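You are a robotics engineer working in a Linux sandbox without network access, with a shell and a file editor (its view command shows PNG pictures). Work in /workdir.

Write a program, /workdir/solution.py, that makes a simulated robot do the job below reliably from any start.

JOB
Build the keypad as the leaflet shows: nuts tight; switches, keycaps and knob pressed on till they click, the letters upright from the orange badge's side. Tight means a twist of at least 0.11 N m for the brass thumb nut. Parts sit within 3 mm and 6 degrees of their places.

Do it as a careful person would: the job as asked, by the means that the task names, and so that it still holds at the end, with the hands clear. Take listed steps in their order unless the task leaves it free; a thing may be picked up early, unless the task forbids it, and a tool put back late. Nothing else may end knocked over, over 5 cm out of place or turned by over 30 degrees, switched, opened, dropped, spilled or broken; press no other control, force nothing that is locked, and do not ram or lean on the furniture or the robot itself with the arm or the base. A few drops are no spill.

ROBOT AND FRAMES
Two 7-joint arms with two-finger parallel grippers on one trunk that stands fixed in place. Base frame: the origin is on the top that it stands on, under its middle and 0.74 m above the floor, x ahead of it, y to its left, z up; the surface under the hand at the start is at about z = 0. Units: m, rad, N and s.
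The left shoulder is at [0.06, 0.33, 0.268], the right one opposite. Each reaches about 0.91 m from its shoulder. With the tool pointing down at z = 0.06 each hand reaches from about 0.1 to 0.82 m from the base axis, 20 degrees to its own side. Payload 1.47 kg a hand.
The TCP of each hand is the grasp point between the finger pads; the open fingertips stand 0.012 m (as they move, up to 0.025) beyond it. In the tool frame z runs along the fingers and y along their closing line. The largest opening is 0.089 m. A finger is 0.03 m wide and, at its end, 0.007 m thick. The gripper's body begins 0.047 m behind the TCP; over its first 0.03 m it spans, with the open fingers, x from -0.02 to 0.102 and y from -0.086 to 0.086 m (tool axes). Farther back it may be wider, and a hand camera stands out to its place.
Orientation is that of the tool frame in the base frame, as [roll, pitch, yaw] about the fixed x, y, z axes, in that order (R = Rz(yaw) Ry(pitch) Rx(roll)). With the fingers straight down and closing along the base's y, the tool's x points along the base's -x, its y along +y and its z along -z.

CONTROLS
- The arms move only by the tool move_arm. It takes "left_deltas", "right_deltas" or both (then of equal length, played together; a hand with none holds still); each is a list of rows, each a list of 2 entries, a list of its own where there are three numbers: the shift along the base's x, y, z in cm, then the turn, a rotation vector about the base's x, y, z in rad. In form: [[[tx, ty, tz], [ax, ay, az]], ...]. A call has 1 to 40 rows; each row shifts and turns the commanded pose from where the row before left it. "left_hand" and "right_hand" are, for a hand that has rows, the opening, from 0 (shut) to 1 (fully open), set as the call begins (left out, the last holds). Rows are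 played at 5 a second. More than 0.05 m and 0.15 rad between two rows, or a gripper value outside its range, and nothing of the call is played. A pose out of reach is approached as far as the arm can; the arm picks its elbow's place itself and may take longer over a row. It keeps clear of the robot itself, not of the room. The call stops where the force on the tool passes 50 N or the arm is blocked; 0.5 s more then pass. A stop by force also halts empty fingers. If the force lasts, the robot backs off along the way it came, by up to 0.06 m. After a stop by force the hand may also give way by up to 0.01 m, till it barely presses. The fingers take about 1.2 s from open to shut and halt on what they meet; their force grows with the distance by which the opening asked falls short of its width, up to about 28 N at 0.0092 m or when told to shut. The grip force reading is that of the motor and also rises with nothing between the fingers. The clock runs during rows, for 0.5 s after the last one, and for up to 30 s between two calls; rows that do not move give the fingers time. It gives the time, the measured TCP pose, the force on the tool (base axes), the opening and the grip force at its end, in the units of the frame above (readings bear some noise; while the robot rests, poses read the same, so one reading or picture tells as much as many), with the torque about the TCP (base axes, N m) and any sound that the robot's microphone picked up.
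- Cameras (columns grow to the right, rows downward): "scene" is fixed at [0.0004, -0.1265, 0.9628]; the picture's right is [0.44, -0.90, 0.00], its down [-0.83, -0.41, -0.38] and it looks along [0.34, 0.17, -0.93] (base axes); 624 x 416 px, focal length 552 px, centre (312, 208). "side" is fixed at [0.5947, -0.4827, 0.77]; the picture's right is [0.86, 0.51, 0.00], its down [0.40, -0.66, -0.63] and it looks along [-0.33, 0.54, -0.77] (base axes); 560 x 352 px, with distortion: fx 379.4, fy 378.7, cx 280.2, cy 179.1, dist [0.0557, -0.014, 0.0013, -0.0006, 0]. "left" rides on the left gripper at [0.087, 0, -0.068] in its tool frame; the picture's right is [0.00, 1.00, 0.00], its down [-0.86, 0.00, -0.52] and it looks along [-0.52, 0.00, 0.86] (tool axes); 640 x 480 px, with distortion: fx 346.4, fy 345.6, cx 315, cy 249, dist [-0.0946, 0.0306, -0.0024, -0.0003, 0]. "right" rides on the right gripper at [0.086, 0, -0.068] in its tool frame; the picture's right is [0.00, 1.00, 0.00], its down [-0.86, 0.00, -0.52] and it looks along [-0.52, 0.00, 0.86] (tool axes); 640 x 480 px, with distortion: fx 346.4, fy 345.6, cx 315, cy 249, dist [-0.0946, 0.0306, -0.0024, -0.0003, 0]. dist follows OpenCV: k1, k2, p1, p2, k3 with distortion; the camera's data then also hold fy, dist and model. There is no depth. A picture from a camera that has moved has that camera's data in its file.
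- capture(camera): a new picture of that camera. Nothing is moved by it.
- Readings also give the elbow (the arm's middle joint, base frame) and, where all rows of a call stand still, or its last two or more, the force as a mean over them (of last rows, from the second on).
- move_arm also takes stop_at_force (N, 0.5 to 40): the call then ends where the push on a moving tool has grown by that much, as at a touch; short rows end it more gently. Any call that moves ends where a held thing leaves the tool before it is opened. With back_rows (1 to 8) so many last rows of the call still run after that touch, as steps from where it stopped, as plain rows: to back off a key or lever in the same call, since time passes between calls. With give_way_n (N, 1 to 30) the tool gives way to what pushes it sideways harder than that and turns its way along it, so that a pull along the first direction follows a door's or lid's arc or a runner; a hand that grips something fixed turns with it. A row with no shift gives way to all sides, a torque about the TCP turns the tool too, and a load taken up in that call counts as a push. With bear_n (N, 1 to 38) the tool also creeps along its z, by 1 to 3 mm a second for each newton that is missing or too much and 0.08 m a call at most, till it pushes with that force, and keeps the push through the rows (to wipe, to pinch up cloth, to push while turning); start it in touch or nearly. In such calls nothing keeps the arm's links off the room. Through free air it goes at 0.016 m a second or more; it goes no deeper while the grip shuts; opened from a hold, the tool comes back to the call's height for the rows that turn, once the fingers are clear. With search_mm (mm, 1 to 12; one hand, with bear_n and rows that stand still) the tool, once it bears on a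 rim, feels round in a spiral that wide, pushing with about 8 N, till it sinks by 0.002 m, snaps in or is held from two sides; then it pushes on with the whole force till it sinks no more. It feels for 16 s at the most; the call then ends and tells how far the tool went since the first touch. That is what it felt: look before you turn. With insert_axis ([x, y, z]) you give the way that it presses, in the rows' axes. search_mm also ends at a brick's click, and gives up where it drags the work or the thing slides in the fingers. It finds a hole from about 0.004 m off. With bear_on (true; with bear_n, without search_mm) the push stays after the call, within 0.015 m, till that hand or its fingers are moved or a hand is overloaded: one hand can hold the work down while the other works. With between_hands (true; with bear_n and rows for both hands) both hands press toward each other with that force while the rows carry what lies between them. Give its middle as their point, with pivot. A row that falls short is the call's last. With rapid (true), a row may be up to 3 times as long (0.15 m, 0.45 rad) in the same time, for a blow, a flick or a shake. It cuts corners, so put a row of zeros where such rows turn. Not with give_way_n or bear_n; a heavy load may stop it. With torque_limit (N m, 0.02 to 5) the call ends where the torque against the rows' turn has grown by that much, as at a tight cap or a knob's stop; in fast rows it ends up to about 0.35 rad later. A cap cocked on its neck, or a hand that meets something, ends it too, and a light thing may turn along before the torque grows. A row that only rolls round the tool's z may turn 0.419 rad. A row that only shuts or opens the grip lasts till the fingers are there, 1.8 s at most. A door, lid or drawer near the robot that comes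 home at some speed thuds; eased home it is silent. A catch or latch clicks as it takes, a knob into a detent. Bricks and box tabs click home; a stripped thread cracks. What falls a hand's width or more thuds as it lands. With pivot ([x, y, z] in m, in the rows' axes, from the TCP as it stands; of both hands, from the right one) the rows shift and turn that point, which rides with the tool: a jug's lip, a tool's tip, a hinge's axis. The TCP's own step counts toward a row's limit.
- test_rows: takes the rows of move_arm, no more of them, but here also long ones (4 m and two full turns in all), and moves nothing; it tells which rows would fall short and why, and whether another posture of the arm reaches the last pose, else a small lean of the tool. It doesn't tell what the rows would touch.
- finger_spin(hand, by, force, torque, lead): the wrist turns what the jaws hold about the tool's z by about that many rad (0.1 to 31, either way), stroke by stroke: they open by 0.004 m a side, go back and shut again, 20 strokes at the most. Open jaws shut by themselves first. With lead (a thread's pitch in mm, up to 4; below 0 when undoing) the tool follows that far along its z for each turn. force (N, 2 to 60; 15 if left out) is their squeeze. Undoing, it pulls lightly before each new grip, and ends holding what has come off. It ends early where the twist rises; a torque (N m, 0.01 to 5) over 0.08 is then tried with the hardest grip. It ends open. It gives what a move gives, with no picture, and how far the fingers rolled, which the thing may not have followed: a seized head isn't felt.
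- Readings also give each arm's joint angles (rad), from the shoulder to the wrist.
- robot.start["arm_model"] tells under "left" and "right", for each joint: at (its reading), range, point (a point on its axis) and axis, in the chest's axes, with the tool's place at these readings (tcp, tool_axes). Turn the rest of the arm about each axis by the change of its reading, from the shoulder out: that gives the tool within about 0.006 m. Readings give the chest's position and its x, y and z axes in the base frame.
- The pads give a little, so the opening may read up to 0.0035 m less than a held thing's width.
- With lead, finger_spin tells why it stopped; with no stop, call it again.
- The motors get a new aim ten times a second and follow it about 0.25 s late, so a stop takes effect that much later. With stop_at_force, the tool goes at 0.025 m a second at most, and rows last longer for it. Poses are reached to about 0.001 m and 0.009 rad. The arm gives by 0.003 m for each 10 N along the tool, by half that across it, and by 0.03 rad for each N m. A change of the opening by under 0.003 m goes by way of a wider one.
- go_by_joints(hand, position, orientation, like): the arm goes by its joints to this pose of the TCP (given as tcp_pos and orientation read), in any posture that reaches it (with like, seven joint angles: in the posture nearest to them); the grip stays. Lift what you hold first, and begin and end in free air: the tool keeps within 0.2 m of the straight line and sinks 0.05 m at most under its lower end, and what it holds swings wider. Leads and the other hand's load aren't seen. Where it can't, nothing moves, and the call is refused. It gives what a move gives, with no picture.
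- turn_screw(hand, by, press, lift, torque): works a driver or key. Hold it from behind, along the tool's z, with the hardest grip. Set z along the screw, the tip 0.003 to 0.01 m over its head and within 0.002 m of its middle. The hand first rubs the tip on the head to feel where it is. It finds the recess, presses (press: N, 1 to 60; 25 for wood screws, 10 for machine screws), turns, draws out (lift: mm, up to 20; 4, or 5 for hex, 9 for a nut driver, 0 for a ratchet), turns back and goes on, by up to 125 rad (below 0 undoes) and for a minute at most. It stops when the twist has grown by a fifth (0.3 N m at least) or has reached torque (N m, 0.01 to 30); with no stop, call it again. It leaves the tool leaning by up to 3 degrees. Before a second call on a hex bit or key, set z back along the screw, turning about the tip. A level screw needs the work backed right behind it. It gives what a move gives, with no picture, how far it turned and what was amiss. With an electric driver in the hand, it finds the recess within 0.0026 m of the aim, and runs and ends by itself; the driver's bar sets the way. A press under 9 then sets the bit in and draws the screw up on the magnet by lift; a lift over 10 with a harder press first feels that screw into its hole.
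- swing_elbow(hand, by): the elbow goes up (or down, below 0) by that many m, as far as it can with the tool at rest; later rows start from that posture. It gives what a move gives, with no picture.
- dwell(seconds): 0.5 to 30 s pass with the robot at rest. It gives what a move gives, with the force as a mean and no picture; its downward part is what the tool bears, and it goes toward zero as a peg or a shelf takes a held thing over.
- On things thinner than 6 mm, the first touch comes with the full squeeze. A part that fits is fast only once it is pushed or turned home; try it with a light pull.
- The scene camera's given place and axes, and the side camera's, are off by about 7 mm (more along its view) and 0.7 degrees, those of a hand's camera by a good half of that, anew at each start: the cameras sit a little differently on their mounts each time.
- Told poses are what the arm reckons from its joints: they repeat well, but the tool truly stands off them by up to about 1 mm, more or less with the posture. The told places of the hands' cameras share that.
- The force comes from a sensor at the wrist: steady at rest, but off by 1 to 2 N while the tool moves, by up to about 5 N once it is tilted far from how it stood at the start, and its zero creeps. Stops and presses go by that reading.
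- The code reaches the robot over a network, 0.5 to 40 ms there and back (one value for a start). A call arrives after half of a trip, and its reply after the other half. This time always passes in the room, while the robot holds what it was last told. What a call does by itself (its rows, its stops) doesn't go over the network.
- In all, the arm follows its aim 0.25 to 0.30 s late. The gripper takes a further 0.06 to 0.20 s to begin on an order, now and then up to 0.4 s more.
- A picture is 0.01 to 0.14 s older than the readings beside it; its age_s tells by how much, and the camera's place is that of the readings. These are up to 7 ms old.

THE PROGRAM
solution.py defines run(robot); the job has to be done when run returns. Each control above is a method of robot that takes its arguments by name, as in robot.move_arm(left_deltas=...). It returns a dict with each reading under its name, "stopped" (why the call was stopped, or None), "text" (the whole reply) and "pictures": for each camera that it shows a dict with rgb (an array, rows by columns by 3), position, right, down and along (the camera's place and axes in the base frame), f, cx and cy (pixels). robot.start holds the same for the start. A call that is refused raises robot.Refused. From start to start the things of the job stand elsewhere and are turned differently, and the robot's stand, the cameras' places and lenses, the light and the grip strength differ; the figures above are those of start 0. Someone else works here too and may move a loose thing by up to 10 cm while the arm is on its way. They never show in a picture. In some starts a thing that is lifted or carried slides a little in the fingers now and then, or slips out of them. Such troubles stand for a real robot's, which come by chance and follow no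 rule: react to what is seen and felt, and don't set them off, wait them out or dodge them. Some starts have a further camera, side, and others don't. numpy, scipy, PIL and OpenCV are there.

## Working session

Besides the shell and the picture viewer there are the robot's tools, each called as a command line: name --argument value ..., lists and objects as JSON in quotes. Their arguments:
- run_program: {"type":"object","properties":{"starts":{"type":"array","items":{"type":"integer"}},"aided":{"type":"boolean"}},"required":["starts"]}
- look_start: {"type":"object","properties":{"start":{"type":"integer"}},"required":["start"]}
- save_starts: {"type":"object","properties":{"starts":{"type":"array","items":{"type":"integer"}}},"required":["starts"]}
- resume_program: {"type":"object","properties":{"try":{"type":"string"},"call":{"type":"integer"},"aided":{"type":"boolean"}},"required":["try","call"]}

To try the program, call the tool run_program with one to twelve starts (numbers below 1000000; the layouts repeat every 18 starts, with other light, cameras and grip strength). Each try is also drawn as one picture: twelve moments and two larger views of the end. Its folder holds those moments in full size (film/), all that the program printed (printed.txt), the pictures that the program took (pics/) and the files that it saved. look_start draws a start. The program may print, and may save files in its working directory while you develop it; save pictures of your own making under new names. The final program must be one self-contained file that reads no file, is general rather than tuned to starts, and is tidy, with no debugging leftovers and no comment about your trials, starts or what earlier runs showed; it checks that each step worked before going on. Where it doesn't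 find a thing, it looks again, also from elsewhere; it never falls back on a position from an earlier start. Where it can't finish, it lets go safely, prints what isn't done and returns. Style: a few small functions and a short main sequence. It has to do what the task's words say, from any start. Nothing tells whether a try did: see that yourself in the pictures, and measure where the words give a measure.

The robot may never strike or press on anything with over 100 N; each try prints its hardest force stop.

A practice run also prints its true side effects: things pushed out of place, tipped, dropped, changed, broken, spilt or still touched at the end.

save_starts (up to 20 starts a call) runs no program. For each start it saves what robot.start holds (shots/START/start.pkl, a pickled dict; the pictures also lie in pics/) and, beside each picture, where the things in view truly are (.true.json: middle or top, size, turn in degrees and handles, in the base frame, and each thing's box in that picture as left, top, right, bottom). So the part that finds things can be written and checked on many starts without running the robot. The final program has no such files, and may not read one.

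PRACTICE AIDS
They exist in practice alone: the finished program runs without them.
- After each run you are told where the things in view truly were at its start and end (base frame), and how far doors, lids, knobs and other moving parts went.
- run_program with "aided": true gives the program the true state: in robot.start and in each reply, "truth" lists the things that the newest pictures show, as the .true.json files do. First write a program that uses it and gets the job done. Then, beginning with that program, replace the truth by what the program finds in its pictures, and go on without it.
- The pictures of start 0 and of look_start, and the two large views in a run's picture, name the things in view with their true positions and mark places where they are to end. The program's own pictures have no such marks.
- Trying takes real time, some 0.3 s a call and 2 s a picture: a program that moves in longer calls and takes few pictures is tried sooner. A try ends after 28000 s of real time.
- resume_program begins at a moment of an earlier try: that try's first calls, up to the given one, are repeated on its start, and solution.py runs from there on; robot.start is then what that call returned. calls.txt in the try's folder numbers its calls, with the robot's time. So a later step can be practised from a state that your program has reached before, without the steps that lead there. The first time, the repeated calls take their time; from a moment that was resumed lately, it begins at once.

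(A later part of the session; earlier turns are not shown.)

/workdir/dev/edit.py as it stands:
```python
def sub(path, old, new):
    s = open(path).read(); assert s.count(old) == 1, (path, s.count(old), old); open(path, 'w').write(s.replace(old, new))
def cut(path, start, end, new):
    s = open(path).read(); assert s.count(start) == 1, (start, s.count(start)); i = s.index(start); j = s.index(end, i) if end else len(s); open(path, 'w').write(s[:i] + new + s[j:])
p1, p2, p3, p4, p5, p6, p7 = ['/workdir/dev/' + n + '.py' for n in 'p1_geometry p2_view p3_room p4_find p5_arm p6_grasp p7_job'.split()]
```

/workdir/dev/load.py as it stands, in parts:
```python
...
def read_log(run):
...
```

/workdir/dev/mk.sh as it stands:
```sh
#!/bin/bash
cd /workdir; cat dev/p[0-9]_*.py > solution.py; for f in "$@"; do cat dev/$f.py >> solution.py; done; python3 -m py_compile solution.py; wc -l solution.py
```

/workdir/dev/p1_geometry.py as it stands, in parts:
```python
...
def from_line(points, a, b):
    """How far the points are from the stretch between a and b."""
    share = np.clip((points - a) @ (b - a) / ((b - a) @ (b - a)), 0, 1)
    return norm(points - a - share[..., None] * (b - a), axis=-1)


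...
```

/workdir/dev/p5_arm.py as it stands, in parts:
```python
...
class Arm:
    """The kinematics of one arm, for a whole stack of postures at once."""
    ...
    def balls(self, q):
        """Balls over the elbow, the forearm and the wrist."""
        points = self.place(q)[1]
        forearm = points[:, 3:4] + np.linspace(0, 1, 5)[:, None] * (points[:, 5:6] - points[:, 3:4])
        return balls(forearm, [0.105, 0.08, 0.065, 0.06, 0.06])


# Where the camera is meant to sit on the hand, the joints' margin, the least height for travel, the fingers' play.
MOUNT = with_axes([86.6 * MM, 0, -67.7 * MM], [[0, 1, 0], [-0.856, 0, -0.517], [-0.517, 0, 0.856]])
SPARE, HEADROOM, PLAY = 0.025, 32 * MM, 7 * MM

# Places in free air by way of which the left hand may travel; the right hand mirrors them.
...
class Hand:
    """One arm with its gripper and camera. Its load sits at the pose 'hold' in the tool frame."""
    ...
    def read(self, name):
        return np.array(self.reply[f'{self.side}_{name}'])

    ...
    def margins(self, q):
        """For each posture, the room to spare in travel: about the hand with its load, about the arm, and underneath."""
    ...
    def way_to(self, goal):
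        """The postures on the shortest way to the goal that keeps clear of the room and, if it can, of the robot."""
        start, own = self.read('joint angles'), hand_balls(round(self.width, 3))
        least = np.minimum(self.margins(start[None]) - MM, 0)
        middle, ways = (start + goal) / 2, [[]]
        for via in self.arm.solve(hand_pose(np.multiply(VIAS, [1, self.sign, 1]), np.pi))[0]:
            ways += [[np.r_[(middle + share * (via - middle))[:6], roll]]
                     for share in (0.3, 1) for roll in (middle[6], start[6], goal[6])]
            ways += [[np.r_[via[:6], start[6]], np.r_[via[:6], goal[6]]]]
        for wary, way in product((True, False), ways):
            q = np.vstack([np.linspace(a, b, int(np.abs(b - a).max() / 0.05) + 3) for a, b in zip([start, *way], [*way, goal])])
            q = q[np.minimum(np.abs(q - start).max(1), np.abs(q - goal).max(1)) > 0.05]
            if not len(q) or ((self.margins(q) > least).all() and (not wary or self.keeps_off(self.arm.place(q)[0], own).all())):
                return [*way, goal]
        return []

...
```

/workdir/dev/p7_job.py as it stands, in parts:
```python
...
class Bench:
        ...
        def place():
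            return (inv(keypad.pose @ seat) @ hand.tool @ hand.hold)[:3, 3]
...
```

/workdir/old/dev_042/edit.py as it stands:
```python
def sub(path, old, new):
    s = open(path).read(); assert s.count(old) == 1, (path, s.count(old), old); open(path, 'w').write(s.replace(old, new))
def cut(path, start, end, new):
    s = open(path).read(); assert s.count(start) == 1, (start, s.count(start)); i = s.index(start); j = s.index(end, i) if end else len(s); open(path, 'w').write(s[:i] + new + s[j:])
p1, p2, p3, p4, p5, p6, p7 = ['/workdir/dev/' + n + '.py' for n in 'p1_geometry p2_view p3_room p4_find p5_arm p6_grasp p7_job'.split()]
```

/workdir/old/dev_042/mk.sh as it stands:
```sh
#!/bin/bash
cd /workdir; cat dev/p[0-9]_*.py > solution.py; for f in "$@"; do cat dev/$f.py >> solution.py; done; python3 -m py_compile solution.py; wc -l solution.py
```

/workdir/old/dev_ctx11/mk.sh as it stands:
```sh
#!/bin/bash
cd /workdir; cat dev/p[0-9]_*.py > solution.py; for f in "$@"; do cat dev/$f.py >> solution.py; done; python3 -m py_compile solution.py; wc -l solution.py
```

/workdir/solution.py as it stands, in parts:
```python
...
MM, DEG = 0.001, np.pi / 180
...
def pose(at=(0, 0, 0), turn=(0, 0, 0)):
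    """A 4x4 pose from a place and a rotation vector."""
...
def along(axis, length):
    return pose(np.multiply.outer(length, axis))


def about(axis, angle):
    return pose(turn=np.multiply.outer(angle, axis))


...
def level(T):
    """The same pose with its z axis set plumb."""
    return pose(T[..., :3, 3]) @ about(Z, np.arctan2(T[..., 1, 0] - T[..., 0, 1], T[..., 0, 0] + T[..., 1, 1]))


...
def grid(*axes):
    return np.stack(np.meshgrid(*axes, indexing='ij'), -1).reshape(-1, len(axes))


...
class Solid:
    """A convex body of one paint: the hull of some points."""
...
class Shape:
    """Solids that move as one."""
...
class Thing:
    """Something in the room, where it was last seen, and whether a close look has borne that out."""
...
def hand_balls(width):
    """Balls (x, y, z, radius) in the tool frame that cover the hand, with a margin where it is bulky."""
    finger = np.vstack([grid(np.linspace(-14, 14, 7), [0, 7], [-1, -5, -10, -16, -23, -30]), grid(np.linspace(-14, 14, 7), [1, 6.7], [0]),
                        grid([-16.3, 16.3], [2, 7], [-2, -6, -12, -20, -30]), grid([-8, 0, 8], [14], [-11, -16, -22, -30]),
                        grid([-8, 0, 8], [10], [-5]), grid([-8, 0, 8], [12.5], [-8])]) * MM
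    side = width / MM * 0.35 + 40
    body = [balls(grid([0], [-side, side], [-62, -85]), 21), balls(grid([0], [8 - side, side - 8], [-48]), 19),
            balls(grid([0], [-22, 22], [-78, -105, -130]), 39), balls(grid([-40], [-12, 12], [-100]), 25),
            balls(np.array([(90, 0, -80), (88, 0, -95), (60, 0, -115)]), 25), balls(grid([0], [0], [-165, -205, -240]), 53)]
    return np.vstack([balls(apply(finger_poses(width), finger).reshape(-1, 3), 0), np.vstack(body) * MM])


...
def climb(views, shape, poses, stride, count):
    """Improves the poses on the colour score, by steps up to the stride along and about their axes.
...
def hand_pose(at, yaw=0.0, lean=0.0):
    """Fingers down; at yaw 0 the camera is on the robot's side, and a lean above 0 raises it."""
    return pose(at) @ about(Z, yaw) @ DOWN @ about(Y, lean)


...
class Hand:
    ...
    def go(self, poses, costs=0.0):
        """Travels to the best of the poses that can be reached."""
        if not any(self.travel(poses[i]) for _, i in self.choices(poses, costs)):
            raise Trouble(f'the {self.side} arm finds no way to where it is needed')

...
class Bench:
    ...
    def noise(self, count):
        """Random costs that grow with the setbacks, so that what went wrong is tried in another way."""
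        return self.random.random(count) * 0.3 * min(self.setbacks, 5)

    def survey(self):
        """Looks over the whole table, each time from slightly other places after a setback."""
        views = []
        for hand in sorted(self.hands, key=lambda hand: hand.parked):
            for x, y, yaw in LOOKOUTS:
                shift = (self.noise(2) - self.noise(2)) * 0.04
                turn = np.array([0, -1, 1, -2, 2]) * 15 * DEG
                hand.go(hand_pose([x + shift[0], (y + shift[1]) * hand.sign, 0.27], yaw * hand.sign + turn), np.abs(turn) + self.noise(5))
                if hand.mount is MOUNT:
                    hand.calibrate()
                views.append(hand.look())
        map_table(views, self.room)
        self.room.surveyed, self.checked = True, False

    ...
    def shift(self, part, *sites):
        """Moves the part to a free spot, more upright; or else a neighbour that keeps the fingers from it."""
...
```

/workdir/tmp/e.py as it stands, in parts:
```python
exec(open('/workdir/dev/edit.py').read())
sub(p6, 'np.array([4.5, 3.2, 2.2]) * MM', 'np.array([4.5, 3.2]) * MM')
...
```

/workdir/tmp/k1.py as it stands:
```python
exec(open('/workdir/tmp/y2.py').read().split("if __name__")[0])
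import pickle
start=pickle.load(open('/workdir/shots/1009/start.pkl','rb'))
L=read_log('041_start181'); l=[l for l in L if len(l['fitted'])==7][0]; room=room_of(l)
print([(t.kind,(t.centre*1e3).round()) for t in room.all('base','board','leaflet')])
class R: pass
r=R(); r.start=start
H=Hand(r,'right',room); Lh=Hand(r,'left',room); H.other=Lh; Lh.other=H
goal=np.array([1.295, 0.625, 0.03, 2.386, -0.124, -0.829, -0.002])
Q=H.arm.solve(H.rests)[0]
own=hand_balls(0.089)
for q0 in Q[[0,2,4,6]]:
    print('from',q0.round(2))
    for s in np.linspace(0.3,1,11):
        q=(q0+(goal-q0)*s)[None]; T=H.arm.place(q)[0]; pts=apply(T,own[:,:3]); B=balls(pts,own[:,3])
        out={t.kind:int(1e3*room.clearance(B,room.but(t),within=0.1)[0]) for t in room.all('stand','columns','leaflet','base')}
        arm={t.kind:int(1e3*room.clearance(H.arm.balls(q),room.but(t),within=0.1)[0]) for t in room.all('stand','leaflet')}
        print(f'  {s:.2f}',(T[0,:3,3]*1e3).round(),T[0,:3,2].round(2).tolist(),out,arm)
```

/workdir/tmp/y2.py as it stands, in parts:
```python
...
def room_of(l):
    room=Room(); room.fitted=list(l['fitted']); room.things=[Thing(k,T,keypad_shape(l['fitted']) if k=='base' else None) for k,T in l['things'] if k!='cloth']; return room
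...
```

```bash
cd /workdir; cat > tmp/ed1.py <<'EOF'
exec(open('/workdir/dev/edit.py').read())
sub(p1, "share = np.clip((points - a) @ (b - a) / ((b - a) @ (b - a)), 0, 1)", "share = np.clip((points - a) @ (b - a) / max((b - a) @ (b - a), 1e-12), 0, 1)")
sub(p5, '''        return balls(forearm, [0.105, 0.08, 0.065, 0.06, 0.06])
''', '''        return balls(forearm, [0.105, 0.08, 0.065, 0.06, 0.06])

    def strays(self, q):
        """Whether the tool swings wider or lower along these postures than go_by_joints lets it."""
        path = self.place(q)[0][:, :3, 3]
        return from_line(path, path[0], path[-1]).max() > 0.19 or path[:, 2].min() < path[[0, -1], 2].min() - 0.045
''')
sub(p5, '''            q = np.vstack([np.linspace(a, b, int(np.abs(b - a).max() / 0.05) + 3) for a, b in zip([start, *way], [*way, goal])])
            q = q[np.minimum(np.abs(q - start).max(1), np.abs(q - goal).max(1)) > 0.05]
''', '''            legs = [np.linspace(a, b, int(np.abs(b - a).max() / 0.05) + 3) for a, b in zip([start, *way], [*way, goal])]
            if any(map(self.arm.strays, legs)):
                continue
            q = np.vstack(legs)
            q = q[np.minimum(np.abs(q - start).max(1), np.abs(q - goal).max(1)) > 0.05]
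''')
EOF
python3 tmp/ed1.py; dev/mk.sh
cat > tmp/k3.py <<'EOF'
exec(open('/workdir/tmp/y2.py').read().split("if __name__")[0])
import pickle, glob, re
start=pickle.load(open('/workdir/shots/1009/start.pkl','rb'))
class R: pass
r=R(); r.start=start
tot=0; bad=0; out=[]
for d in sorted(glob.glob('/workdir/runs/041*')+glob.glob('/workdir/runs/039*')):
    L=read_log(d.split('/')[-1]); last={}; wid={}
    for l in open(d+'/out.txt'):
        m=re.match(r'\s+#(\d+) (\w\w) (\w) .* w ([\d.]+) q (\[.*?\]) t (\d+)',l)
        if not m: continue
        q=np.array(eval(m[5])); h=m[3]; n=int(m[1])
        if m[2]=='go' and h in last:
            side='left' if h=='l' else 'right'
            A=Arm(start,side); tot+=1
            Q=np.linspace(last[h],q,40)
            if A.strays(Q):
                bad+=1
                ll=[x for x in L if x['call']<=n] or L[:1]
                room=room_of(ll[-1])
                H=Hand(r,side,room); O=Hand(r,'left' if h=='r' else 'right',room); H.other=O; O.other=H
                H.reply=dict(start); H.reply[side+'_joint angles']=last[h]; H.reply[side+'_width']=float(m[4])/1e3
                t=time.time(); w=H.way_to(q); P=A.place(Q)[0][:,:3,3]
                out.append(len(w))
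                print(d[-3:],n,h,(P[0]*1e3).round(),(P[-1]*1e3).round(),'dev',from_line(P,P[0],P[-1]).max().round(3),'sink',(P[[0,-1],2].min()-P[:,2].min()).round(3),'legs',len(w),round(time.time()-t,2))
        last[h]=q
print(tot,bad,np.bincount(out))
EOF
python3 tmp/k3.py | tail -90
```

```text
1607 solution.py
163 136 r [ 269. -402.  461.] [238. 218.  90.] dev 0.208 sink 0.0 legs 2 0.02
163 344 l [270. 400. 461.] [ 241. -321.   57.] dev 0.255 sink 0.0 legs 2 0.02
165 441 l [269. 402. 461.] [ 217. -184.   86.] dev 0.202 sink 0.0 legs 2 0.02
167 100 l [269. 404. 461.] [  95. -143.   78.] dev 0.222 sink 0.0 legs 2 0.02
167 426 r [261. 202.  57.] [ 269. -399.  457.] dev 0.205 sink 0.0 legs 2 0.02
169 141 r [ 269. -402.  461.] [151. 137.  78.] dev 0.202 sink 0.0 legs 2 0.02
169 390 l [269. 402. 461.] [ 275. -312.   85.] dev 0.244 sink 0.0 legs 2 0.02
169 425 l [ 281. -213.   64.] [269. 402. 461.] dev 0.206 sink 0.0 legs 2 0.02
169 468 l [269. 402. 461.] [ 208. -207.   65.] dev 0.215 sink 0.0 legs 2 0.02
170 183 l [ 300. -331.   73.] [270. 402. 461.] dev 0.258 sink 0.0 legs 2 0.02
170 219 r [298. 331.  76.] [ 269. -402.  461.] dev 0.257 sink 0.0 legs 2 0.02
170 225 r [ 269. -402.  461.] [298. 330.  73.] dev 0.257 sink 0.0 legs 2 0.02
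170 239 r [301. 329.  76.] [ 269. -402.  461.] dev 0.256 sink 0.0 legs 2 0.02
170 245 r [ 269. -402.  461.] [302. 331.  77.] dev 0.257 sink 0.0 legs 2 0.02
170 269 r [ 267. -401.  459.] [282. 238.  90.] dev 0.21 sink 0.0 legs 2 0.02
170 547 r [159. 151.  56.] [ 270. -399.  461.] dev 0.208 sink 0.0 legs 2 0.02
171 366 l [ 307. -204.   62.] [269. 402. 461.] dev 0.202 sink 0.0 legs 2 0.02
172 79 l [269. 404. 461.] [ 256. -333.  117.] dev 0.24 sink 0.0 legs 2 0.02
172 81 l [ 256. -333.  117.] [270. 401. 461.] dev 0.239 sink 0.0 legs 2 0.02
172 102 l [270. 401. 461.] [ 271. -292.   85.] dev 0.235 sink 0.0 legs 2 0.02
172 185 r [ 270. -400.  461.] [175. 160.  75.] dev 0.202 sink 0.0 legs 2 0.02
172 214 l [270. 401. 461.] [ 192. -204.   65.] dev 0.217 sink 0.0 legs 2 0.02
172 528 l [270. 401. 461.] [ 360. -277.   86.] dev 0.225 sink 0.0 legs 2 0.02
177 113 r [ 270. -400.  461.] [ 89. 142.  54.] dev 0.224 sink 0.0 legs 2 0.02
177 147 l [269. 402. 461.] [ 156. -141.   75.] dev 0.202 sink 0.0 legs 2 0.02
181 135 r [ 269. -402.  461.] [236. 216.  89.] dev 0.208 sink 0.0 legs 2 0.02
181 352 l [270. 399. 461.] [ 255. -300.   79.] dev 0.239 sink 0.0 legs 2 0.02
184 295 r [243. 309.  51.] [ 270. -399.  461.] dev 0.25 sink 0.0 legs 2 0.02
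184 464 l [270. 399. 461.] [ 180. -158.   82.] dev 0.2 sink 0.0 legs 2 0.02
184 560 l [270. 400. 461.] [ 263. -319.   80.] dev 0.248 sink 0.0 legs 2 0.02
184 633 l [ 255. -221.   61.] [270. 401. 461.] dev 0.213 sink 0.0 legs 2 0.02
186 168 r [ 269. -402.  461.] [207. 219.  50.] dev 0.223 sink 0.0 legs 2 0.02
186 173 r [223. 240.  53.] [ 270. -401.  461.] dev 0.226 sink 0.0 legs 2 0.02
186 329 l [269. 402. 461.] [ 216. -187.   91.] dev 0.201 sink 0.0 legs 2 0.02
186 368 l [ 266. -229.   64.] [270. 401. 461.] dev 0.215 sink 0.0 legs 2 0.02
188 280 r [ 269. -402.  461.] [140. 136.  56.] dev 0.21 sink 0.0 legs 2 0.02
188 285 r [159. 175.  56.] [ 270. -399.  461.] dev 0.215 sink 0.0 legs 2 0.02
190 518 l [269. 402. 461.] [ 128. -143.   57.] dev 0.214 sink 0.0 legs 2 0.02
191 400 l [270. 400. 461.] [ 243. -311.   58.] dev 0.251 sink 0.0 legs 2 0.02
191 464 l [268. 401. 463.] [ 102. -131.   55.] dev 0.218 sink 0.0 legs 2 0.02
191 528 l [270. 402. 461.] [ 178. -190.   58.] dev 0.217 sink 0.0 legs 2 0.02
191 533 l [ 216. -212.   61.] [270. 401. 461.] dev 0.214 sink 0.0 legs 2 0.02
193 456 l [270. 400. 461.] [ 248. -333.   49.] dev 0.264 sink 0.0 legs 2 0.02
194 335 r [ 269. -401.  457.] [159. 177.  68.] dev 0.214 sink 0.0 legs 2 0.02
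194 440 l [269. 402. 461.] [ 182. -188.   63.] dev 0.214 sink 0.0 legs 2 0.02
194 487 l [268. 399. 463.] [ 271. -326.   77.] dev 0.253 sink 0.0 legs 2 0.02
195 113 r [ 268. -399.  459.] [ 89. 142.  58.] dev 0.222 sink 0.0 legs 2 0.02
195 163 l [269. 402. 461.] [ 157. -146.   78.] dev 0.203 sink 0.0 legs 2 0.02
196 409 l [269. 402. 461.] [ 204. -187.   85.] dev 0.204 sink 0.0 legs 2 0.02
196 491 l [269. 402. 461.] [ 234. -227.   85.] dev 0.213 sink 0.0 legs 2 0.02
197 411 l [270. 400. 461.] [  64. -122.   78.] dev 0.219 sink 0.0 legs 2 0.02
3144 51 [ 0  0 51]
```

```bash
cd /workdir; cat > tmp/k4.py <<'EOF'
exec(open('/workdir/tmp/k1.py').read().split("for q0 in")[0])
for q0 in Q:
    H.reply=dict(start); H.reply['right_joint angles']=q0; H.reply['right_width']=0.089
    w=H.way_to(goal)
    qq=np.vstack([np.linspace(a,b,20) for a,b in zip([q0,*w],w)]) if w else None
    if w:
        P=H.arm.place(qq)[0][:,:3,3]; print(q0.round(2),len(w),'xmax',P[:,0].max().round(3),[ (H.arm.place(x[None])[0][0,:3,3]*1e3).round() for x in w], H.margins(qq).min(0).round(3))
    else: print('none')
EOF
python3 tmp/k4.py; awk 'length>134 {print FILENAME": "FNR": "length}' dev/p[0-9]_*.py; cat dev/p2_view.py | sed -n 135,206p; cat dev/p4_find.py
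```

```text
[('board', array([325.,  50.,   8.])), ('leaflet', array([602.,  61., 131.])), ('base', array([330.,   0.,  24.]))]
[-0.32 -0.72  0.    1.96 -0.    1.9   2.82] 2 xmax 0.479 [array([473., -95., 250.]), array([173., 239.,  67.])] [0.012 0.012 0.016]
[-0.32 -0.72  0.    1.96 -0.    1.9   2.03] 2 xmax 0.479 [array([473., -95., 250.]), array([173., 239.,  67.])] [0.012 0.012 0.016]
[-0.32 -0.72  0.    1.96 -0.    1.9   1.25] 2 xmax 0.479 [array([473., -95., 250.]), array([173., 239.,  67.])] [0.012 0.012 0.016]
[-0.32 -0.72  0.    1.96 -0.    1.9   0.46] 2 xmax 0.479 [array([473., -95., 250.]), array([173., 239.,  67.])] [0.012 0.012 0.016]
[-0.32 -0.72  0.    1.96 -0.    1.9  -0.32] 2 xmax 0.479 [array([473., -95., 250.]), array([173., 239.,  67.])] [0.012 0.012 0.016]
[-0.32 -0.72  0.    1.96 -0.    1.9  -1.11] 2 xmax 0.479 [array([473., -95., 250.]), array([173., 239.,  67.])] [0.012 0.012 0.016]
[-0.32 -0.72  0.    1.96 -0.    1.9  -1.89] 2 xmax 0.479 [array([473., -95., 250.]), array([173., 239.,  67.])] [0.012 0.012 0.016]
[-0.32 -0.72  0.    1.96 -0.    1.9  -2.68] 2 xmax 0.479 [array([473., -95., 250.]), array([173., 239.,  67.])] [0.012 0.012 0.016]
dev/p1_geometry.py: 275: 138
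dev/p4_find.py: 85: 135
dev/p4_find.py: 145: 138
dev/p7_job.py: 103: 138
        profile = sum(sample(self.rgb, line + k * across, cv2.INTER_CUBIC) for k in (-1, 0, 1)) / 3
        slope = norm(profile[:, 2:] - profile[:, :-2], axis=2) / np.sqrt(profile.mean((1, 2)) / 80 + 0.1)[:, None]
        shift, height = best_peak(slope, np.sqrt(slope) * np.exp(-(steps[1:-1] / radius) ** 2))
        return shift, np.clip(height / 12, 0, 1) ** 2

    def finger_edges(self, finger, uv, normal, radius):
        """The same for the outline of a finger, where the picture steps from dark to bright."""
        mask = np.zeros(self.rgb.shape[:2], np.float32)
        for solid in FINGER.solids:
            cv2.fillConvexPoly(mask, cv2.convexHull(self.project(apply(finger, solid.corners)).round().astype(np.int32)), 1)
        outward = np.trunc(1.1 * (sample(mask, uv - 2.5 * normal) - sample(mask, uv + 2.5 * normal)))
        steps = np.arange(-radius - 3, radius + 3.1, 0.5)
        grey = sample(self.rgb, uv[:, None] + steps[:, None] * (outward[:, None] * normal)[:, None], cv2.INTER_CUBIC).mean(2)
        inside, outside, rise = grey[:, :-12], grey[:, 12:], grey[:, 7:-5] - grey[:, 5:-7]
        shift, height = best_peak(rise, rise / (inside + 20) * (outside > 1.5 * inside + 8))
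        return outward * shift, 1.0 * (height > 5)


def best_peak(curves, merit):
    """For curves sampled each half pixel about a middle: the place and height of the peak with the most merit."""
    before, peak, after = curves[:, :-2], curves[:, 1:-1], curves[:, 2:]
    merit = merit[:, 1:-1] * (peak >= before) * (peak > after)
    best = np.arange(len(curves)), merit.argmax(1)
    fraction = 0.5 * (before - after)[best] / np.minimum((before - 2 * peak + after)[best], -1e-6)
    return (best[1] - merit.shape[1] // 2 + np.clip(fraction, -1, 1)) / 2, peak[best] * (merit[best] > 0)


def edge_rates(view, frame, points, uv, normal):
    """How far the edge points shift along their normals for a small motion of the frame on which they ride."""
    rate = np.stack([((view.project(apply(frame, points + 1e-5 * e)) - uv) * normal).sum(1) / 1e-5 for e in (X, Y, Z)], 1)
    return np.c_[rate, np.cross(points, rate)]


def robust_step(rows, radius, slack, moved):
    """The motion that best explains rows of (rates, shifts, weights), held back by the slack about the first guess,
    and the share of the edges that agree with it."""
    J, shift, weight = (np.concatenate(column) for column in zip(*rows))
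    stiffness, step = 1 / np.square(slack), np.zeros(6)
    for scale in (1.0, 0.6, 0.4, 0.3, 0.25, 0.25):
        w = weight / (1 + ((shift - J @ step) / (scale * radius)) ** 2) ** 2 / (0.5 * radius) ** 2
        step = np.linalg.solve(J.T @ (J * w[:, None]) + np.diag(stiffness), J.T @ (w * shift) - stiffness * moved)
    return step, np.sum(weight * (np.abs(shift - J @ step) < 0.9)) / max(len(shift), 40)


def fit_edges(views, shape, T, slack, blockers=(), radii=(7, 5, 4, 3, 2, 2)):
    """Refines a pose on the pictures' edges. Gives it and the share of its edges that were found."""
    moved, share = np.zeros(6), 0.0
    for radius in radii:
        rows = []
        for view in views:
            points, uv, normal = view.edge_points(shape, T, [*view.fingers, *blockers])
            rows.append((edge_rates(view, T, points, uv, normal), *view.nearest_edges(uv, normal, radius)))
        change, share = robust_step(rows, radius, slack, moved)
        T, moved = T @ pose(change[:3], change[3:]), moved + change
    return T, share


def fit_mount(shots, mount):
    """Finds where the camera truly sits on the hand, from its fingers in shots of (picture, opening).
    Gives the mount and the share of the fingers' edges that were found."""
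    moved, share = np.zeros(6), 0.0
    for radius in (30, 24, 18, 12, 8, 5, 3, 2, 2, 2):
        rows = []
        for picture, width in shots:
            view = View(picture, pose(), mount, width)
            for finger in finger_poses(width):
                points, uv, normal = view.edge_points(FINGER, finger)
                rates = -edge_rates(view, mount, apply(inv(mount) @ finger, points), uv, normal)
                rows.append((rates, *view.finger_edges(finger, uv, normal, radius)))
        change, share = robust_step(rows, radius, [4 * MM] * 3 + [0.005] * 3, moved)
        mount, moved = mount @ pose(change[:3], change[3:]), moved + change
    return mount, share


# ------------------------------------------------------------------ finding things

# The parts of the kit and how many there are of each.
STRIPS = ['foam', 'circuit', 'plate']
LONG, SMALL = ['base', *STRIPS], ['nut', 'switch', *CAPS, 'knob']
KIT = {**dict.fromkeys(LONG + SMALL, 1), 'nut': 2, 'switch': 5}

# Each keycap's legend, its width in mm, and whether it is paler (1) or darker (-1) than the cap.
LEGENDS = {'red': ('ESC', 11.6, 1), 'green': ('GO', 8.6, 1), 'yellow': ('ON', 8.2, -1), 'blue': ('UP', 7.8, 1),
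           'white': ('RUN', 11.6, -1)}


@lru_cache(None)
def lettering(kind):
    """A picture of the keycap's legend, with 4 pixels to the mm."""
    word, width, ink = LEGENDS[kind]
    page = cv2.putText(np.zeros((160, 400), np.uint8), word, (20, 120), cv2.FONT_HERSHEY_SIMPLEX, 4, 255, 16)
    x, y, w, h = cv2.boundingRect(page)
    half = round(width * 2)
    letters = cv2.resize(np.float32(page[y:y + h, x:x + w]), (2 * half, 18), interpolation=cv2.INTER_AREA)
    return ink * cv2.GaussianBlur(np.pad(letters, ((5, 5), (25 - half, 25 - half))), (0, 0), 1.2)


def read_legend(views, kind, T, trust=0.0):
    """The keycap's pose, turned so that its legend reads best, and how well it does; about 0 is middling."""
    face = (grid(15.5 - np.arange(32), np.arange(54) - 26.5, [48])[:, [1, 0, 2]] * MM / 4).reshape(32, 54, 3)
    poses, matches = T @ about(Z, turns(4)), np.array([trust, 0, 0, 0])
    views = [view for view in views if unit(view.eye - T[:3, 3]) @ T[:3, 2] > 0.3]
    for k, turned in enumerate(poses):
        for view in views:
            patch = sample(view.rgb, view.project(apply(turned, face))).mean(2)
            matches[k] += (cv2.matchTemplate(patch, lettering(kind), cv2.TM_CCOEFF_NORMED).max() - 0.55) / len(views)
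    return poses[matches.argmax()], matches.max()


def colour_score(views, shape, poses, count):
    """How well the pictures show the shape's paints where it would be at each of the poses; about 1 at best."""
    speckles, poses, total = shape.speckles(count), np.float32(poses), 0
    eyes = apply(inv(poses), np.float32([view.eye for view in views])) - np.float32(shape.middle)
    far = norm(eyes, axis=-1, keepdims=True)
    eyes *= far.reshape(-1, len(views), 1).mean(0) ** 2 / far ** 3
    for paint, rows in speckles.items():
        points = apply(poses, rows[:, :3])
        for k, view in enumerate(views):
            facing = np.maximum(eyes[..., k, :] @ rows[:, 3:].T, 0)
            total += (facing * view.evidence(paint, view.pixels(points))).sum(-1)
    return total * 4 / sum(map(len, speckles.values())) / len(views)


def climb(views, shape, poses, stride, count):
    """Improves the poses on the colour score, by steps up to the stride along and about their axes.
    Gives those that did best, the best first, with their scores."""
    middle, poses = pose(shape.middle), poses.reshape(-1, 4, 4)
    moving = np.diag(stride)[np.flatnonzero(stride)]
    for scale in np.geomspace(1, 0.15, 9):
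        steps = scale * np.vstack([np.zeros(6), moving, -moving])
        scores = colour_score(views, shape, poses[:, None] @ middle @ pose(steps[:, :3], steps[:, 3:]) @ inv(middle), count)
        up, down = np.split(scores[:, 1:] - scores[:, :1], 2, axis=1)
        step = (up - down) / (np.maximum(-2 * (up + down), np.abs(up - down)) + 1e-3) @ moving * scale
        poses = poses @ middle @ pose(step[:, :3], step[:, 3:]) @ inv(middle)
        poses = poses[np.argsort(-scores.max(1))[:max(6, int(0.7 * len(poses)))]]
    scores = colour_score(views, shape, poses, count)
    return poses[np.argsort(-scores)], np.sort(scores)[::-1]


def rough_poses(views, shape, point, count):
    """Poses of a small part near the point, an upright one first, with their colour scores."""
    centred = pose(-shape.middle)
    upright = pose(point + grid([-3, 3], [-3, 3], [0]) * MM)[:, None] @ about(Z, np.array([0, 30, 60]) * DEG)
    tumbled = about(Z, turns(8))[:, None, None] @ about(X, np.array([35, 90, 130, 180]) * DEG)[:, None] @ about(Z, [0, 45 * DEG])
    first, scores = climb(views, shape, upright @ centred, [4 * MM] * 3 + [0, 0, 0.3], count)
    others, more = climb(views, shape, pose(apply(first[0], shape.middle)) @ tumbled @ centred, [2.5 * MM] * 3 + [0.3] * 3, count)
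    return np.vstack([first[:1], others]), np.r_[scores[0], more - 0.08]


def locate(views, part, blockers=()):
    """The part's pose near where it is thought to be, however it lies, and the share of its edges that were found."""
    shape, found = part.shape, []
    if part.kind in LONG:
        guesses = part.pose @ pose(grid([-8, 8], [-4, 4], [0]) * MM)
        flat = climb(views, shape, level(guesses), [6 * MM, 5 * MM, 4 * MM, 0, 0, 0.05], 1200)[0][0]
        free = climb(views, shape, guesses, [6 * MM, 5 * MM, 4 * MM, 0.12, 0.04, 0.05], 1200)[0][0]
        rolled = [climb(views, shape, along(Z, 8 * MM) @ level(guesses) @ about(X, roll), [6 * MM] * 3 + [0.2, 0.04, 0.05], 1200)[0][0]
                  for roll in (-35 * DEG, 35 * DEG) if part.kind in STRIPS]
        guesses, over, count = np.array([flat, free, *rolled, part.pose]), about(Z, np.pi), 1200
    else:
        guesses, count = rough_poses(views, shape, part.centre, 250)[0][:5], 250
        over = pose(shape.middle) @ about(X, np.pi) @ pose(-shape.middle)
    for T in [*guesses, *guesses @ over]:
        upright = tilt(T) < 1e-4
        T, share = fit_edges(views, shape, T, [2 * MM] * 3 + [0.004 if upright else 0.2] * 2 + [0.2], blockers)
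        T, match = read_legend(views, part.kind, T) if part.kind in CAPS else (T, 0)
        sunk = sum(np.mean(other.shape.bodies[0].distance(apply(inv(other.pose) @ T, shape.skin), 0) < -2 * MM) for other in blockers)
        merit = share + 0.5 * match + 0.3 * colour_score(views, shape, T[None], count)[0] - 2 * sunk
        found.append((merit + upright * (0.02 if part.kind in LONG else 0.08), T, share))
    return max(found, key=lambda fit: fit[0])[1:]


class Plan:
    """The table from above, pieced together from pictures."""

    def __init__(self, views, room):
        tops = [room.ground(TABLE)] + [part.covers(TABLE) * (part.centre[2] + 5 * MM) for part in room.all(*LONG)]
        self.points, self.bare = TABLE + np.multiply.outer(np.max(tops, 0) + 9 * MM, Z), ~np.any(tops, 0)
        self.views, self.pixels = views, [view.pixels(np.float32(self.points)) for view in views]
        self.weights = [np.float32(unit(view.eye - self.points)[..., 2] ** 6) for view in views]
        self.explain(room.things)

    def explain(self, things):
        for view in self.views:
            view.explain(things)

    def evidence(self, paints):
        total, shown = 0, 0.03
        for view, pixels, weight in zip(self.views, self.pixels, self.weights):
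            total += weight * np.max([view.evidence(paint, pixels) for paint in paints], 0)
            shown += weight * view.unexplained.take(pixels)
        return total / shown

    def patches(self, paints, half, yaws, count):
        """Poses of the rectangles of that half size which stand out most in these paints, with their merits."""
        evidence, rim = self.evidence(paints), 8 * MM
        cells = np.arange(-int((norm(half) + rim) / CELL) - 1, int((norm(half) + rim) / CELL) + 2)
        offsets = grid(cells, cells, [0]).reshape(len(cells), len(cells), 3) * CELL
        merit, best = np.full(evidence.shape, -9.0), np.zeros(evidence.shape)
        for yaw in yaws:
            out = (np.abs(apply(about(Z, -yaw), offsets))[..., :2] - half).max(-1)
            inside, around = out < 0, (out > 2 * MM) & (out < rim)
            found = cv2.filter2D(evidence, -1, np.float32(inside / inside.sum() - 0.6 * around / around.sum()))
            merit, best = np.maximum(merit, found), np.where(found > merit, yaw, best)
        while merit.max() > 0.35 and count:
            cell, count = np.unravel_index(merit.argmax(), merit.shape), count - 1
            yield pose(self.points[cell], best[cell] * Z), merit.max()
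            merit[norm(self.points - self.points[cell], axis=2) < 1.5 * half.min()] = -9

    def heaps(self):
        """Bodies that cover the heaps of cloth."""
        for paint in ('red', 'orange', 'mustard', 'green'):
            mask = np.uint8((cv2.blur(self.evidence([paint]), (5, 5)) > 0.2) & self.bare)
            count, labels = cv2.connectedComponents(cv2.morphologyEx(mask, cv2.MORPH_OPEN, np.ones((15, 15))))
            for k in range(1, count):
                foot = TABLE[labels == k]
                yield Thing('cloth', pose(), Shape(Solid(paint, foot, foot + 20 * MM * Z, 0.6 * foot + 0.4 * foot.mean(0) + 70 * MM * Z)))

    def nearest(self, point):
        """The four pictures that show the point best."""
        shown = [view for view in self.views if view.shows(view.project(point), 12)] or self.views
        return sorted(shown, key=lambda view: norm(view.eye - point) - view.unexplained.take(view.pixels(point)))[:4]


def find_furniture(views, room):
    """Finds the wooden board and the leaflet behind it."""
    shape = SHAPES['board']
    for board, _ in Plan(views, room).patches(['wood'], shape.half[:2], np.arange(-102, -77, 3) * DEG, 1):
        board = climb(views, shape, board @ along(Z, -9 * MM), [4 * MM, 4 * MM, 0, 0, 0, 0.02], 3000)[0][0]
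        board = fit_edges(views, Shape(shape.solids[0]), board, [3 * MM, 3 * MM, 1e-5, 1e-4, 1e-4, 0.02])[0]
        guesses = board @ pose(grid(np.linspace(-0.16, 0.16, 9), [0.145, 0.185], [0]))
        leaflet = climb(views, SHAPES['leaflet'], guesses, [20 * MM, 20 * MM, 0, 0, 0, 0.08], 2000)[0][0]
        room.things += [Thing('board', board), Thing('leaflet', leaflet)]


def find_long_parts(plan, room, known):
    """Finds the base and the loose strips, where they stand out or where they were known to be."""
    for kind in (kind for kind in LONG if kind not in room.fitted and not room.all(kind)):
        guesses = [part for part in known if part.kind == kind]
        shape = guesses[0].shape if guesses else SHAPES[kind]
        paints = [SHAPES[layer].solids[0].paint for layer in LONG if layer == kind or (kind == 'base' and layer in room.fitted)]
        guesses += [Thing(kind, T @ along(Z, -5 * MM), shape) for T, _ in plan.patches(paints, shape.half[:2], turns(72)[:36], 1)]
        fits = [(*locate(plan.nearest(part.centre), part), part) for part in guesses]
        if fits:
            T, _, part = max(fits, key=lambda fit: fit[1])
            part.pose = T
            room.things.append(part)
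            plan.explain(room.things)


def find_small_parts(plan, room):
    """Finds as many of each small part as are still loose, the likeliest first."""
    missing, suspects = {kind: KIT[kind] - room.fitted.count(kind) for kind in SMALL}, []
    labels = [Thing('label', board.pose @ pose([231 * MM, -112 * MM, 0])) for board in room.all('board')]
    for kind in filter(missing.get, SMALL):
        for T, merit in plan.patches(list(SHAPES[kind].speckles(80)), np.full(2, 8 * MM), [0.0], 14):
            poses, scores = rough_poses(plan.nearest(T[:3, 3]), SHAPES[kind], T[:3, 3], 80)
            part = Thing(kind, poses[scores.argmax()])
            doubts = sum(other.kind == kind and norm(other.centre - part.centre) < 10 * MM for other in room.mistakes)
            doubts += sum(label.covers(part.centre) for label in labels)  # the board's label looks like a switch
            suspects.append((scores.max() * merit * 0.6 ** doubts, part))
    for score, part in sorted(suspects, key=lambda suspect: -suspect[0]):
        if missing[part.kind] and score > 0.15 and all(norm(part.centre - other.centre) > 10 * MM for other in room.all(*SMALL)):
            room.things.append(part)
            missing[part.kind] -= 1


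def map_table(views, room):
    """Finds all that lies on the table anew; once the base is known for sure, only the loose things."""
    known = room.all(*LONG)
    if any(base.sure for base in room.all('base')):
        room.things = room.all('stand', 'columns', 'board', 'leaflet', 'base')
    else:
        room.things = room.all('stand', 'columns')
        find_furniture(views, room)
    plan = Plan(views, room)
    find_long_parts(plan, room, known)
    room.things += plan.heaps()
    find_small_parts(Plan(views, room), room)
```

```bash
cd /workdir; cat > tmp/ed2.py <<'EOF'
exec(open('/workdir/dev/edit.py').read())
sub(p1, '''    finger = np.vstack([grid(np.linspace(-14, 14, 7), [0, 7], [-1, -5, -10, -16, -23, -30]), grid(np.linspace(-14, 14, 7), [1, 6.7], [0]),
''', '''    across = np.linspace(-14, 14, 7)
    finger = np.vstack([grid(across, [0, 7], [-1, -5, -10, -16, -23, -30]), grid(across, [1, 6.7], [0]),
''')
sub(p4, '''        rolled = [climb(views, shape, along(Z, 8 * MM) @ level(guesses) @ about(X, roll), [6 * MM] * 3 + [0.2, 0.04, 0.05], 1200)[0][0]
''', '''        raised = along(Z, 8 * MM) @ level(guesses)
        rolled = [climb(views, shape, raised @ about(X, roll), [6 * MM] * 3 + [0.2, 0.04, 0.05], 1200)[0][0]
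''')
sub(p4, '''                yield Thing('cloth', pose(), Shape(Solid(paint, foot, foot + 20 * MM * Z, 0.6 * foot + 0.4 * foot.mean(0) + 70 * MM * Z)))
''', '''                top = 0.6 * foot + 0.4 * foot.mean(0) + 70 * MM * Z
                yield Thing('cloth', pose(), Shape(Solid(paint, foot, foot + 20 * MM * Z, top)))
''')
sub(p7, '''                turn = np.array([0, -1, 1, -2, 2]) * 15 * DEG
                hand.go(hand_pose([x + shift[0], (y + shift[1]) * hand.sign, 0.27], yaw * hand.sign + turn), np.abs(turn) + self.noise(5))
''', '''                at, turn = [x + shift[0], (y + shift[1]) * hand.sign, 0.27], np.array([0, -1, 1, -2, 2]) * 15 * DEG
                hand.go(hand_pose(at, yaw * hand.sign + turn), np.abs(turn) + self.noise(5))
''')
EOF
python3 tmp/ed2.py; dev/mk.sh; awk 'length>130 {print FILENAME": "FNR": "length}' dev/p[0-9]_*.py; diff old/solution_042_clean.py solution.py; python3 -c "
import solution as s; print(s.hand_balls(0.05).shape)"; python3 -m pyflakes solution.py 2>&1 | head; cat runs/042_start199/printed.txt; ls runs/042_start199 runs/042_start199/film
```

```text
1610 solution.py
dev/p4_find.py: 96: 134
dev/p5_arm.py: 132: 133
dev/p6_grasp.py: 107: 132
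dev/p7_job.py: 112: 132
dev/p7_job.py: 162: 133
dev/p7_job.py: 198: 134
67c67
<     share = np.clip((points - a) @ (b - a) / ((b - a) @ (b - a)), 0, 1)
---
>     share = np.clip((points - a) @ (b - a) / max((b - a) @ (b - a), 1e-12), 0, 1)
275c275,276
<     finger = np.vstack([grid(np.linspace(-14, 14, 7), [0, 7], [-1, -5, -10, -16, -23, -30]), grid(np.linspace(-14, 14, 7), [1, 6.7], [0]),
---
>     across = np.linspace(-14, 14, 7)
>     finger = np.vstack([grid(across, [0, 7], [-1, -5, -10, -16, -23, -30]), grid(across, [1, 6.7], [0]),
633c634,635
<         rolled = [climb(views, shape, along(Z, 8 * MM) @ level(guesses) @ about(X, roll), [6 * MM] * 3 + [0.2, 0.04, 0.05], 1200)[0][0]
---
>         raised = along(Z, 8 * MM) @ level(guesses)
>         rolled = [climb(views, shape, raised @ about(X, roll), [6 * MM] * 3 + [0.2, 0.04, 0.05], 1200)[0][0]
693c695,696
<                 yield Thing('cloth', pose(), Shape(Solid(paint, foot, foot + 20 * MM * Z, 0.6 * foot + 0.4 * foot.mean(0) + 70 * MM * Z)))
---
>                 top = 0.6 * foot + 0.4 * foot.mean(0) + 70 * MM * Z
>                 yield Thing('cloth', pose(), Shape(Solid(paint, foot, foot + 20 * MM * Z, top)))
801a805,809
>     def strays(self, q):
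>         """Whether the tool swings wider or lower along these postures than go_by_joints lets it."""
>         path = self.place(q)[0][:, :3, 3]
>         return from_line(path, path[0], path[-1]).max() > 0.19 or path[:, 2].min() < path[[0, -1], 2].min() - 0.045
> 
962c970,973
<             q = np.vstack([np.linspace(a, b, int(np.abs(b - a).max() / 0.05) + 3) for a, b in zip([start, *way], [*way, goal])])
---
>             legs = [np.linspace(a, b, int(np.abs(b - a).max() / 0.05) + 3) for a, b in zip([start, *way], [*way, goal])]
>             if any(map(self.arm.strays, legs)):
>                 continue
>             q = np.vstack(legs)
1296,1297c1307,1308
<                 turn = np.array([0, -1, 1, -2, 2]) * 15 * DEG
<                 hand.go(hand_pose([x + shift[0], (y + shift[1]) * hand.sign, 0.27], yaw * hand.sign + turn), np.abs(turn) + self.noise(5))
---
>                 at, turn = [x + shift[0], (y + shift[1]) * hand.sign, 0.27], np.array([0, -1, 1, -2, 2]) * 15 * DEG
>                 hand.go(hand_pose(at, yaw * hand.sign + turn), np.abs(turn) + self.noise(5))
(292, 4)
python3.13: No module named pyflakes
Trying again: the fingers do not get down to the switch.
Trying again: the fingers do not get down to the switch.
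Trying again: the fingers do not get down to the switch.
Trying again: the fingers did not get hold of the switch.
Trying again: the fingers did not get hold of the switch.
Trying again: the right arm was stopped: stopped (right hand): the force on the tool passed its limit at 50 N (the readings are from after the stop); the commanded pose is now the measured one.
The keypad is built.
runs/042_start199:
calls.txt
film
film.png
pics
printed.txt
solution.py

runs/042_start199/film:
00_0s.png
01_36s.png
02_66s.png
03_101s.png
04_127s.png
05_180s.png
06_335s.png
07_590s.png
08_728s.png
09_1008s.png
10_1176s.png
11_1350s.png
```

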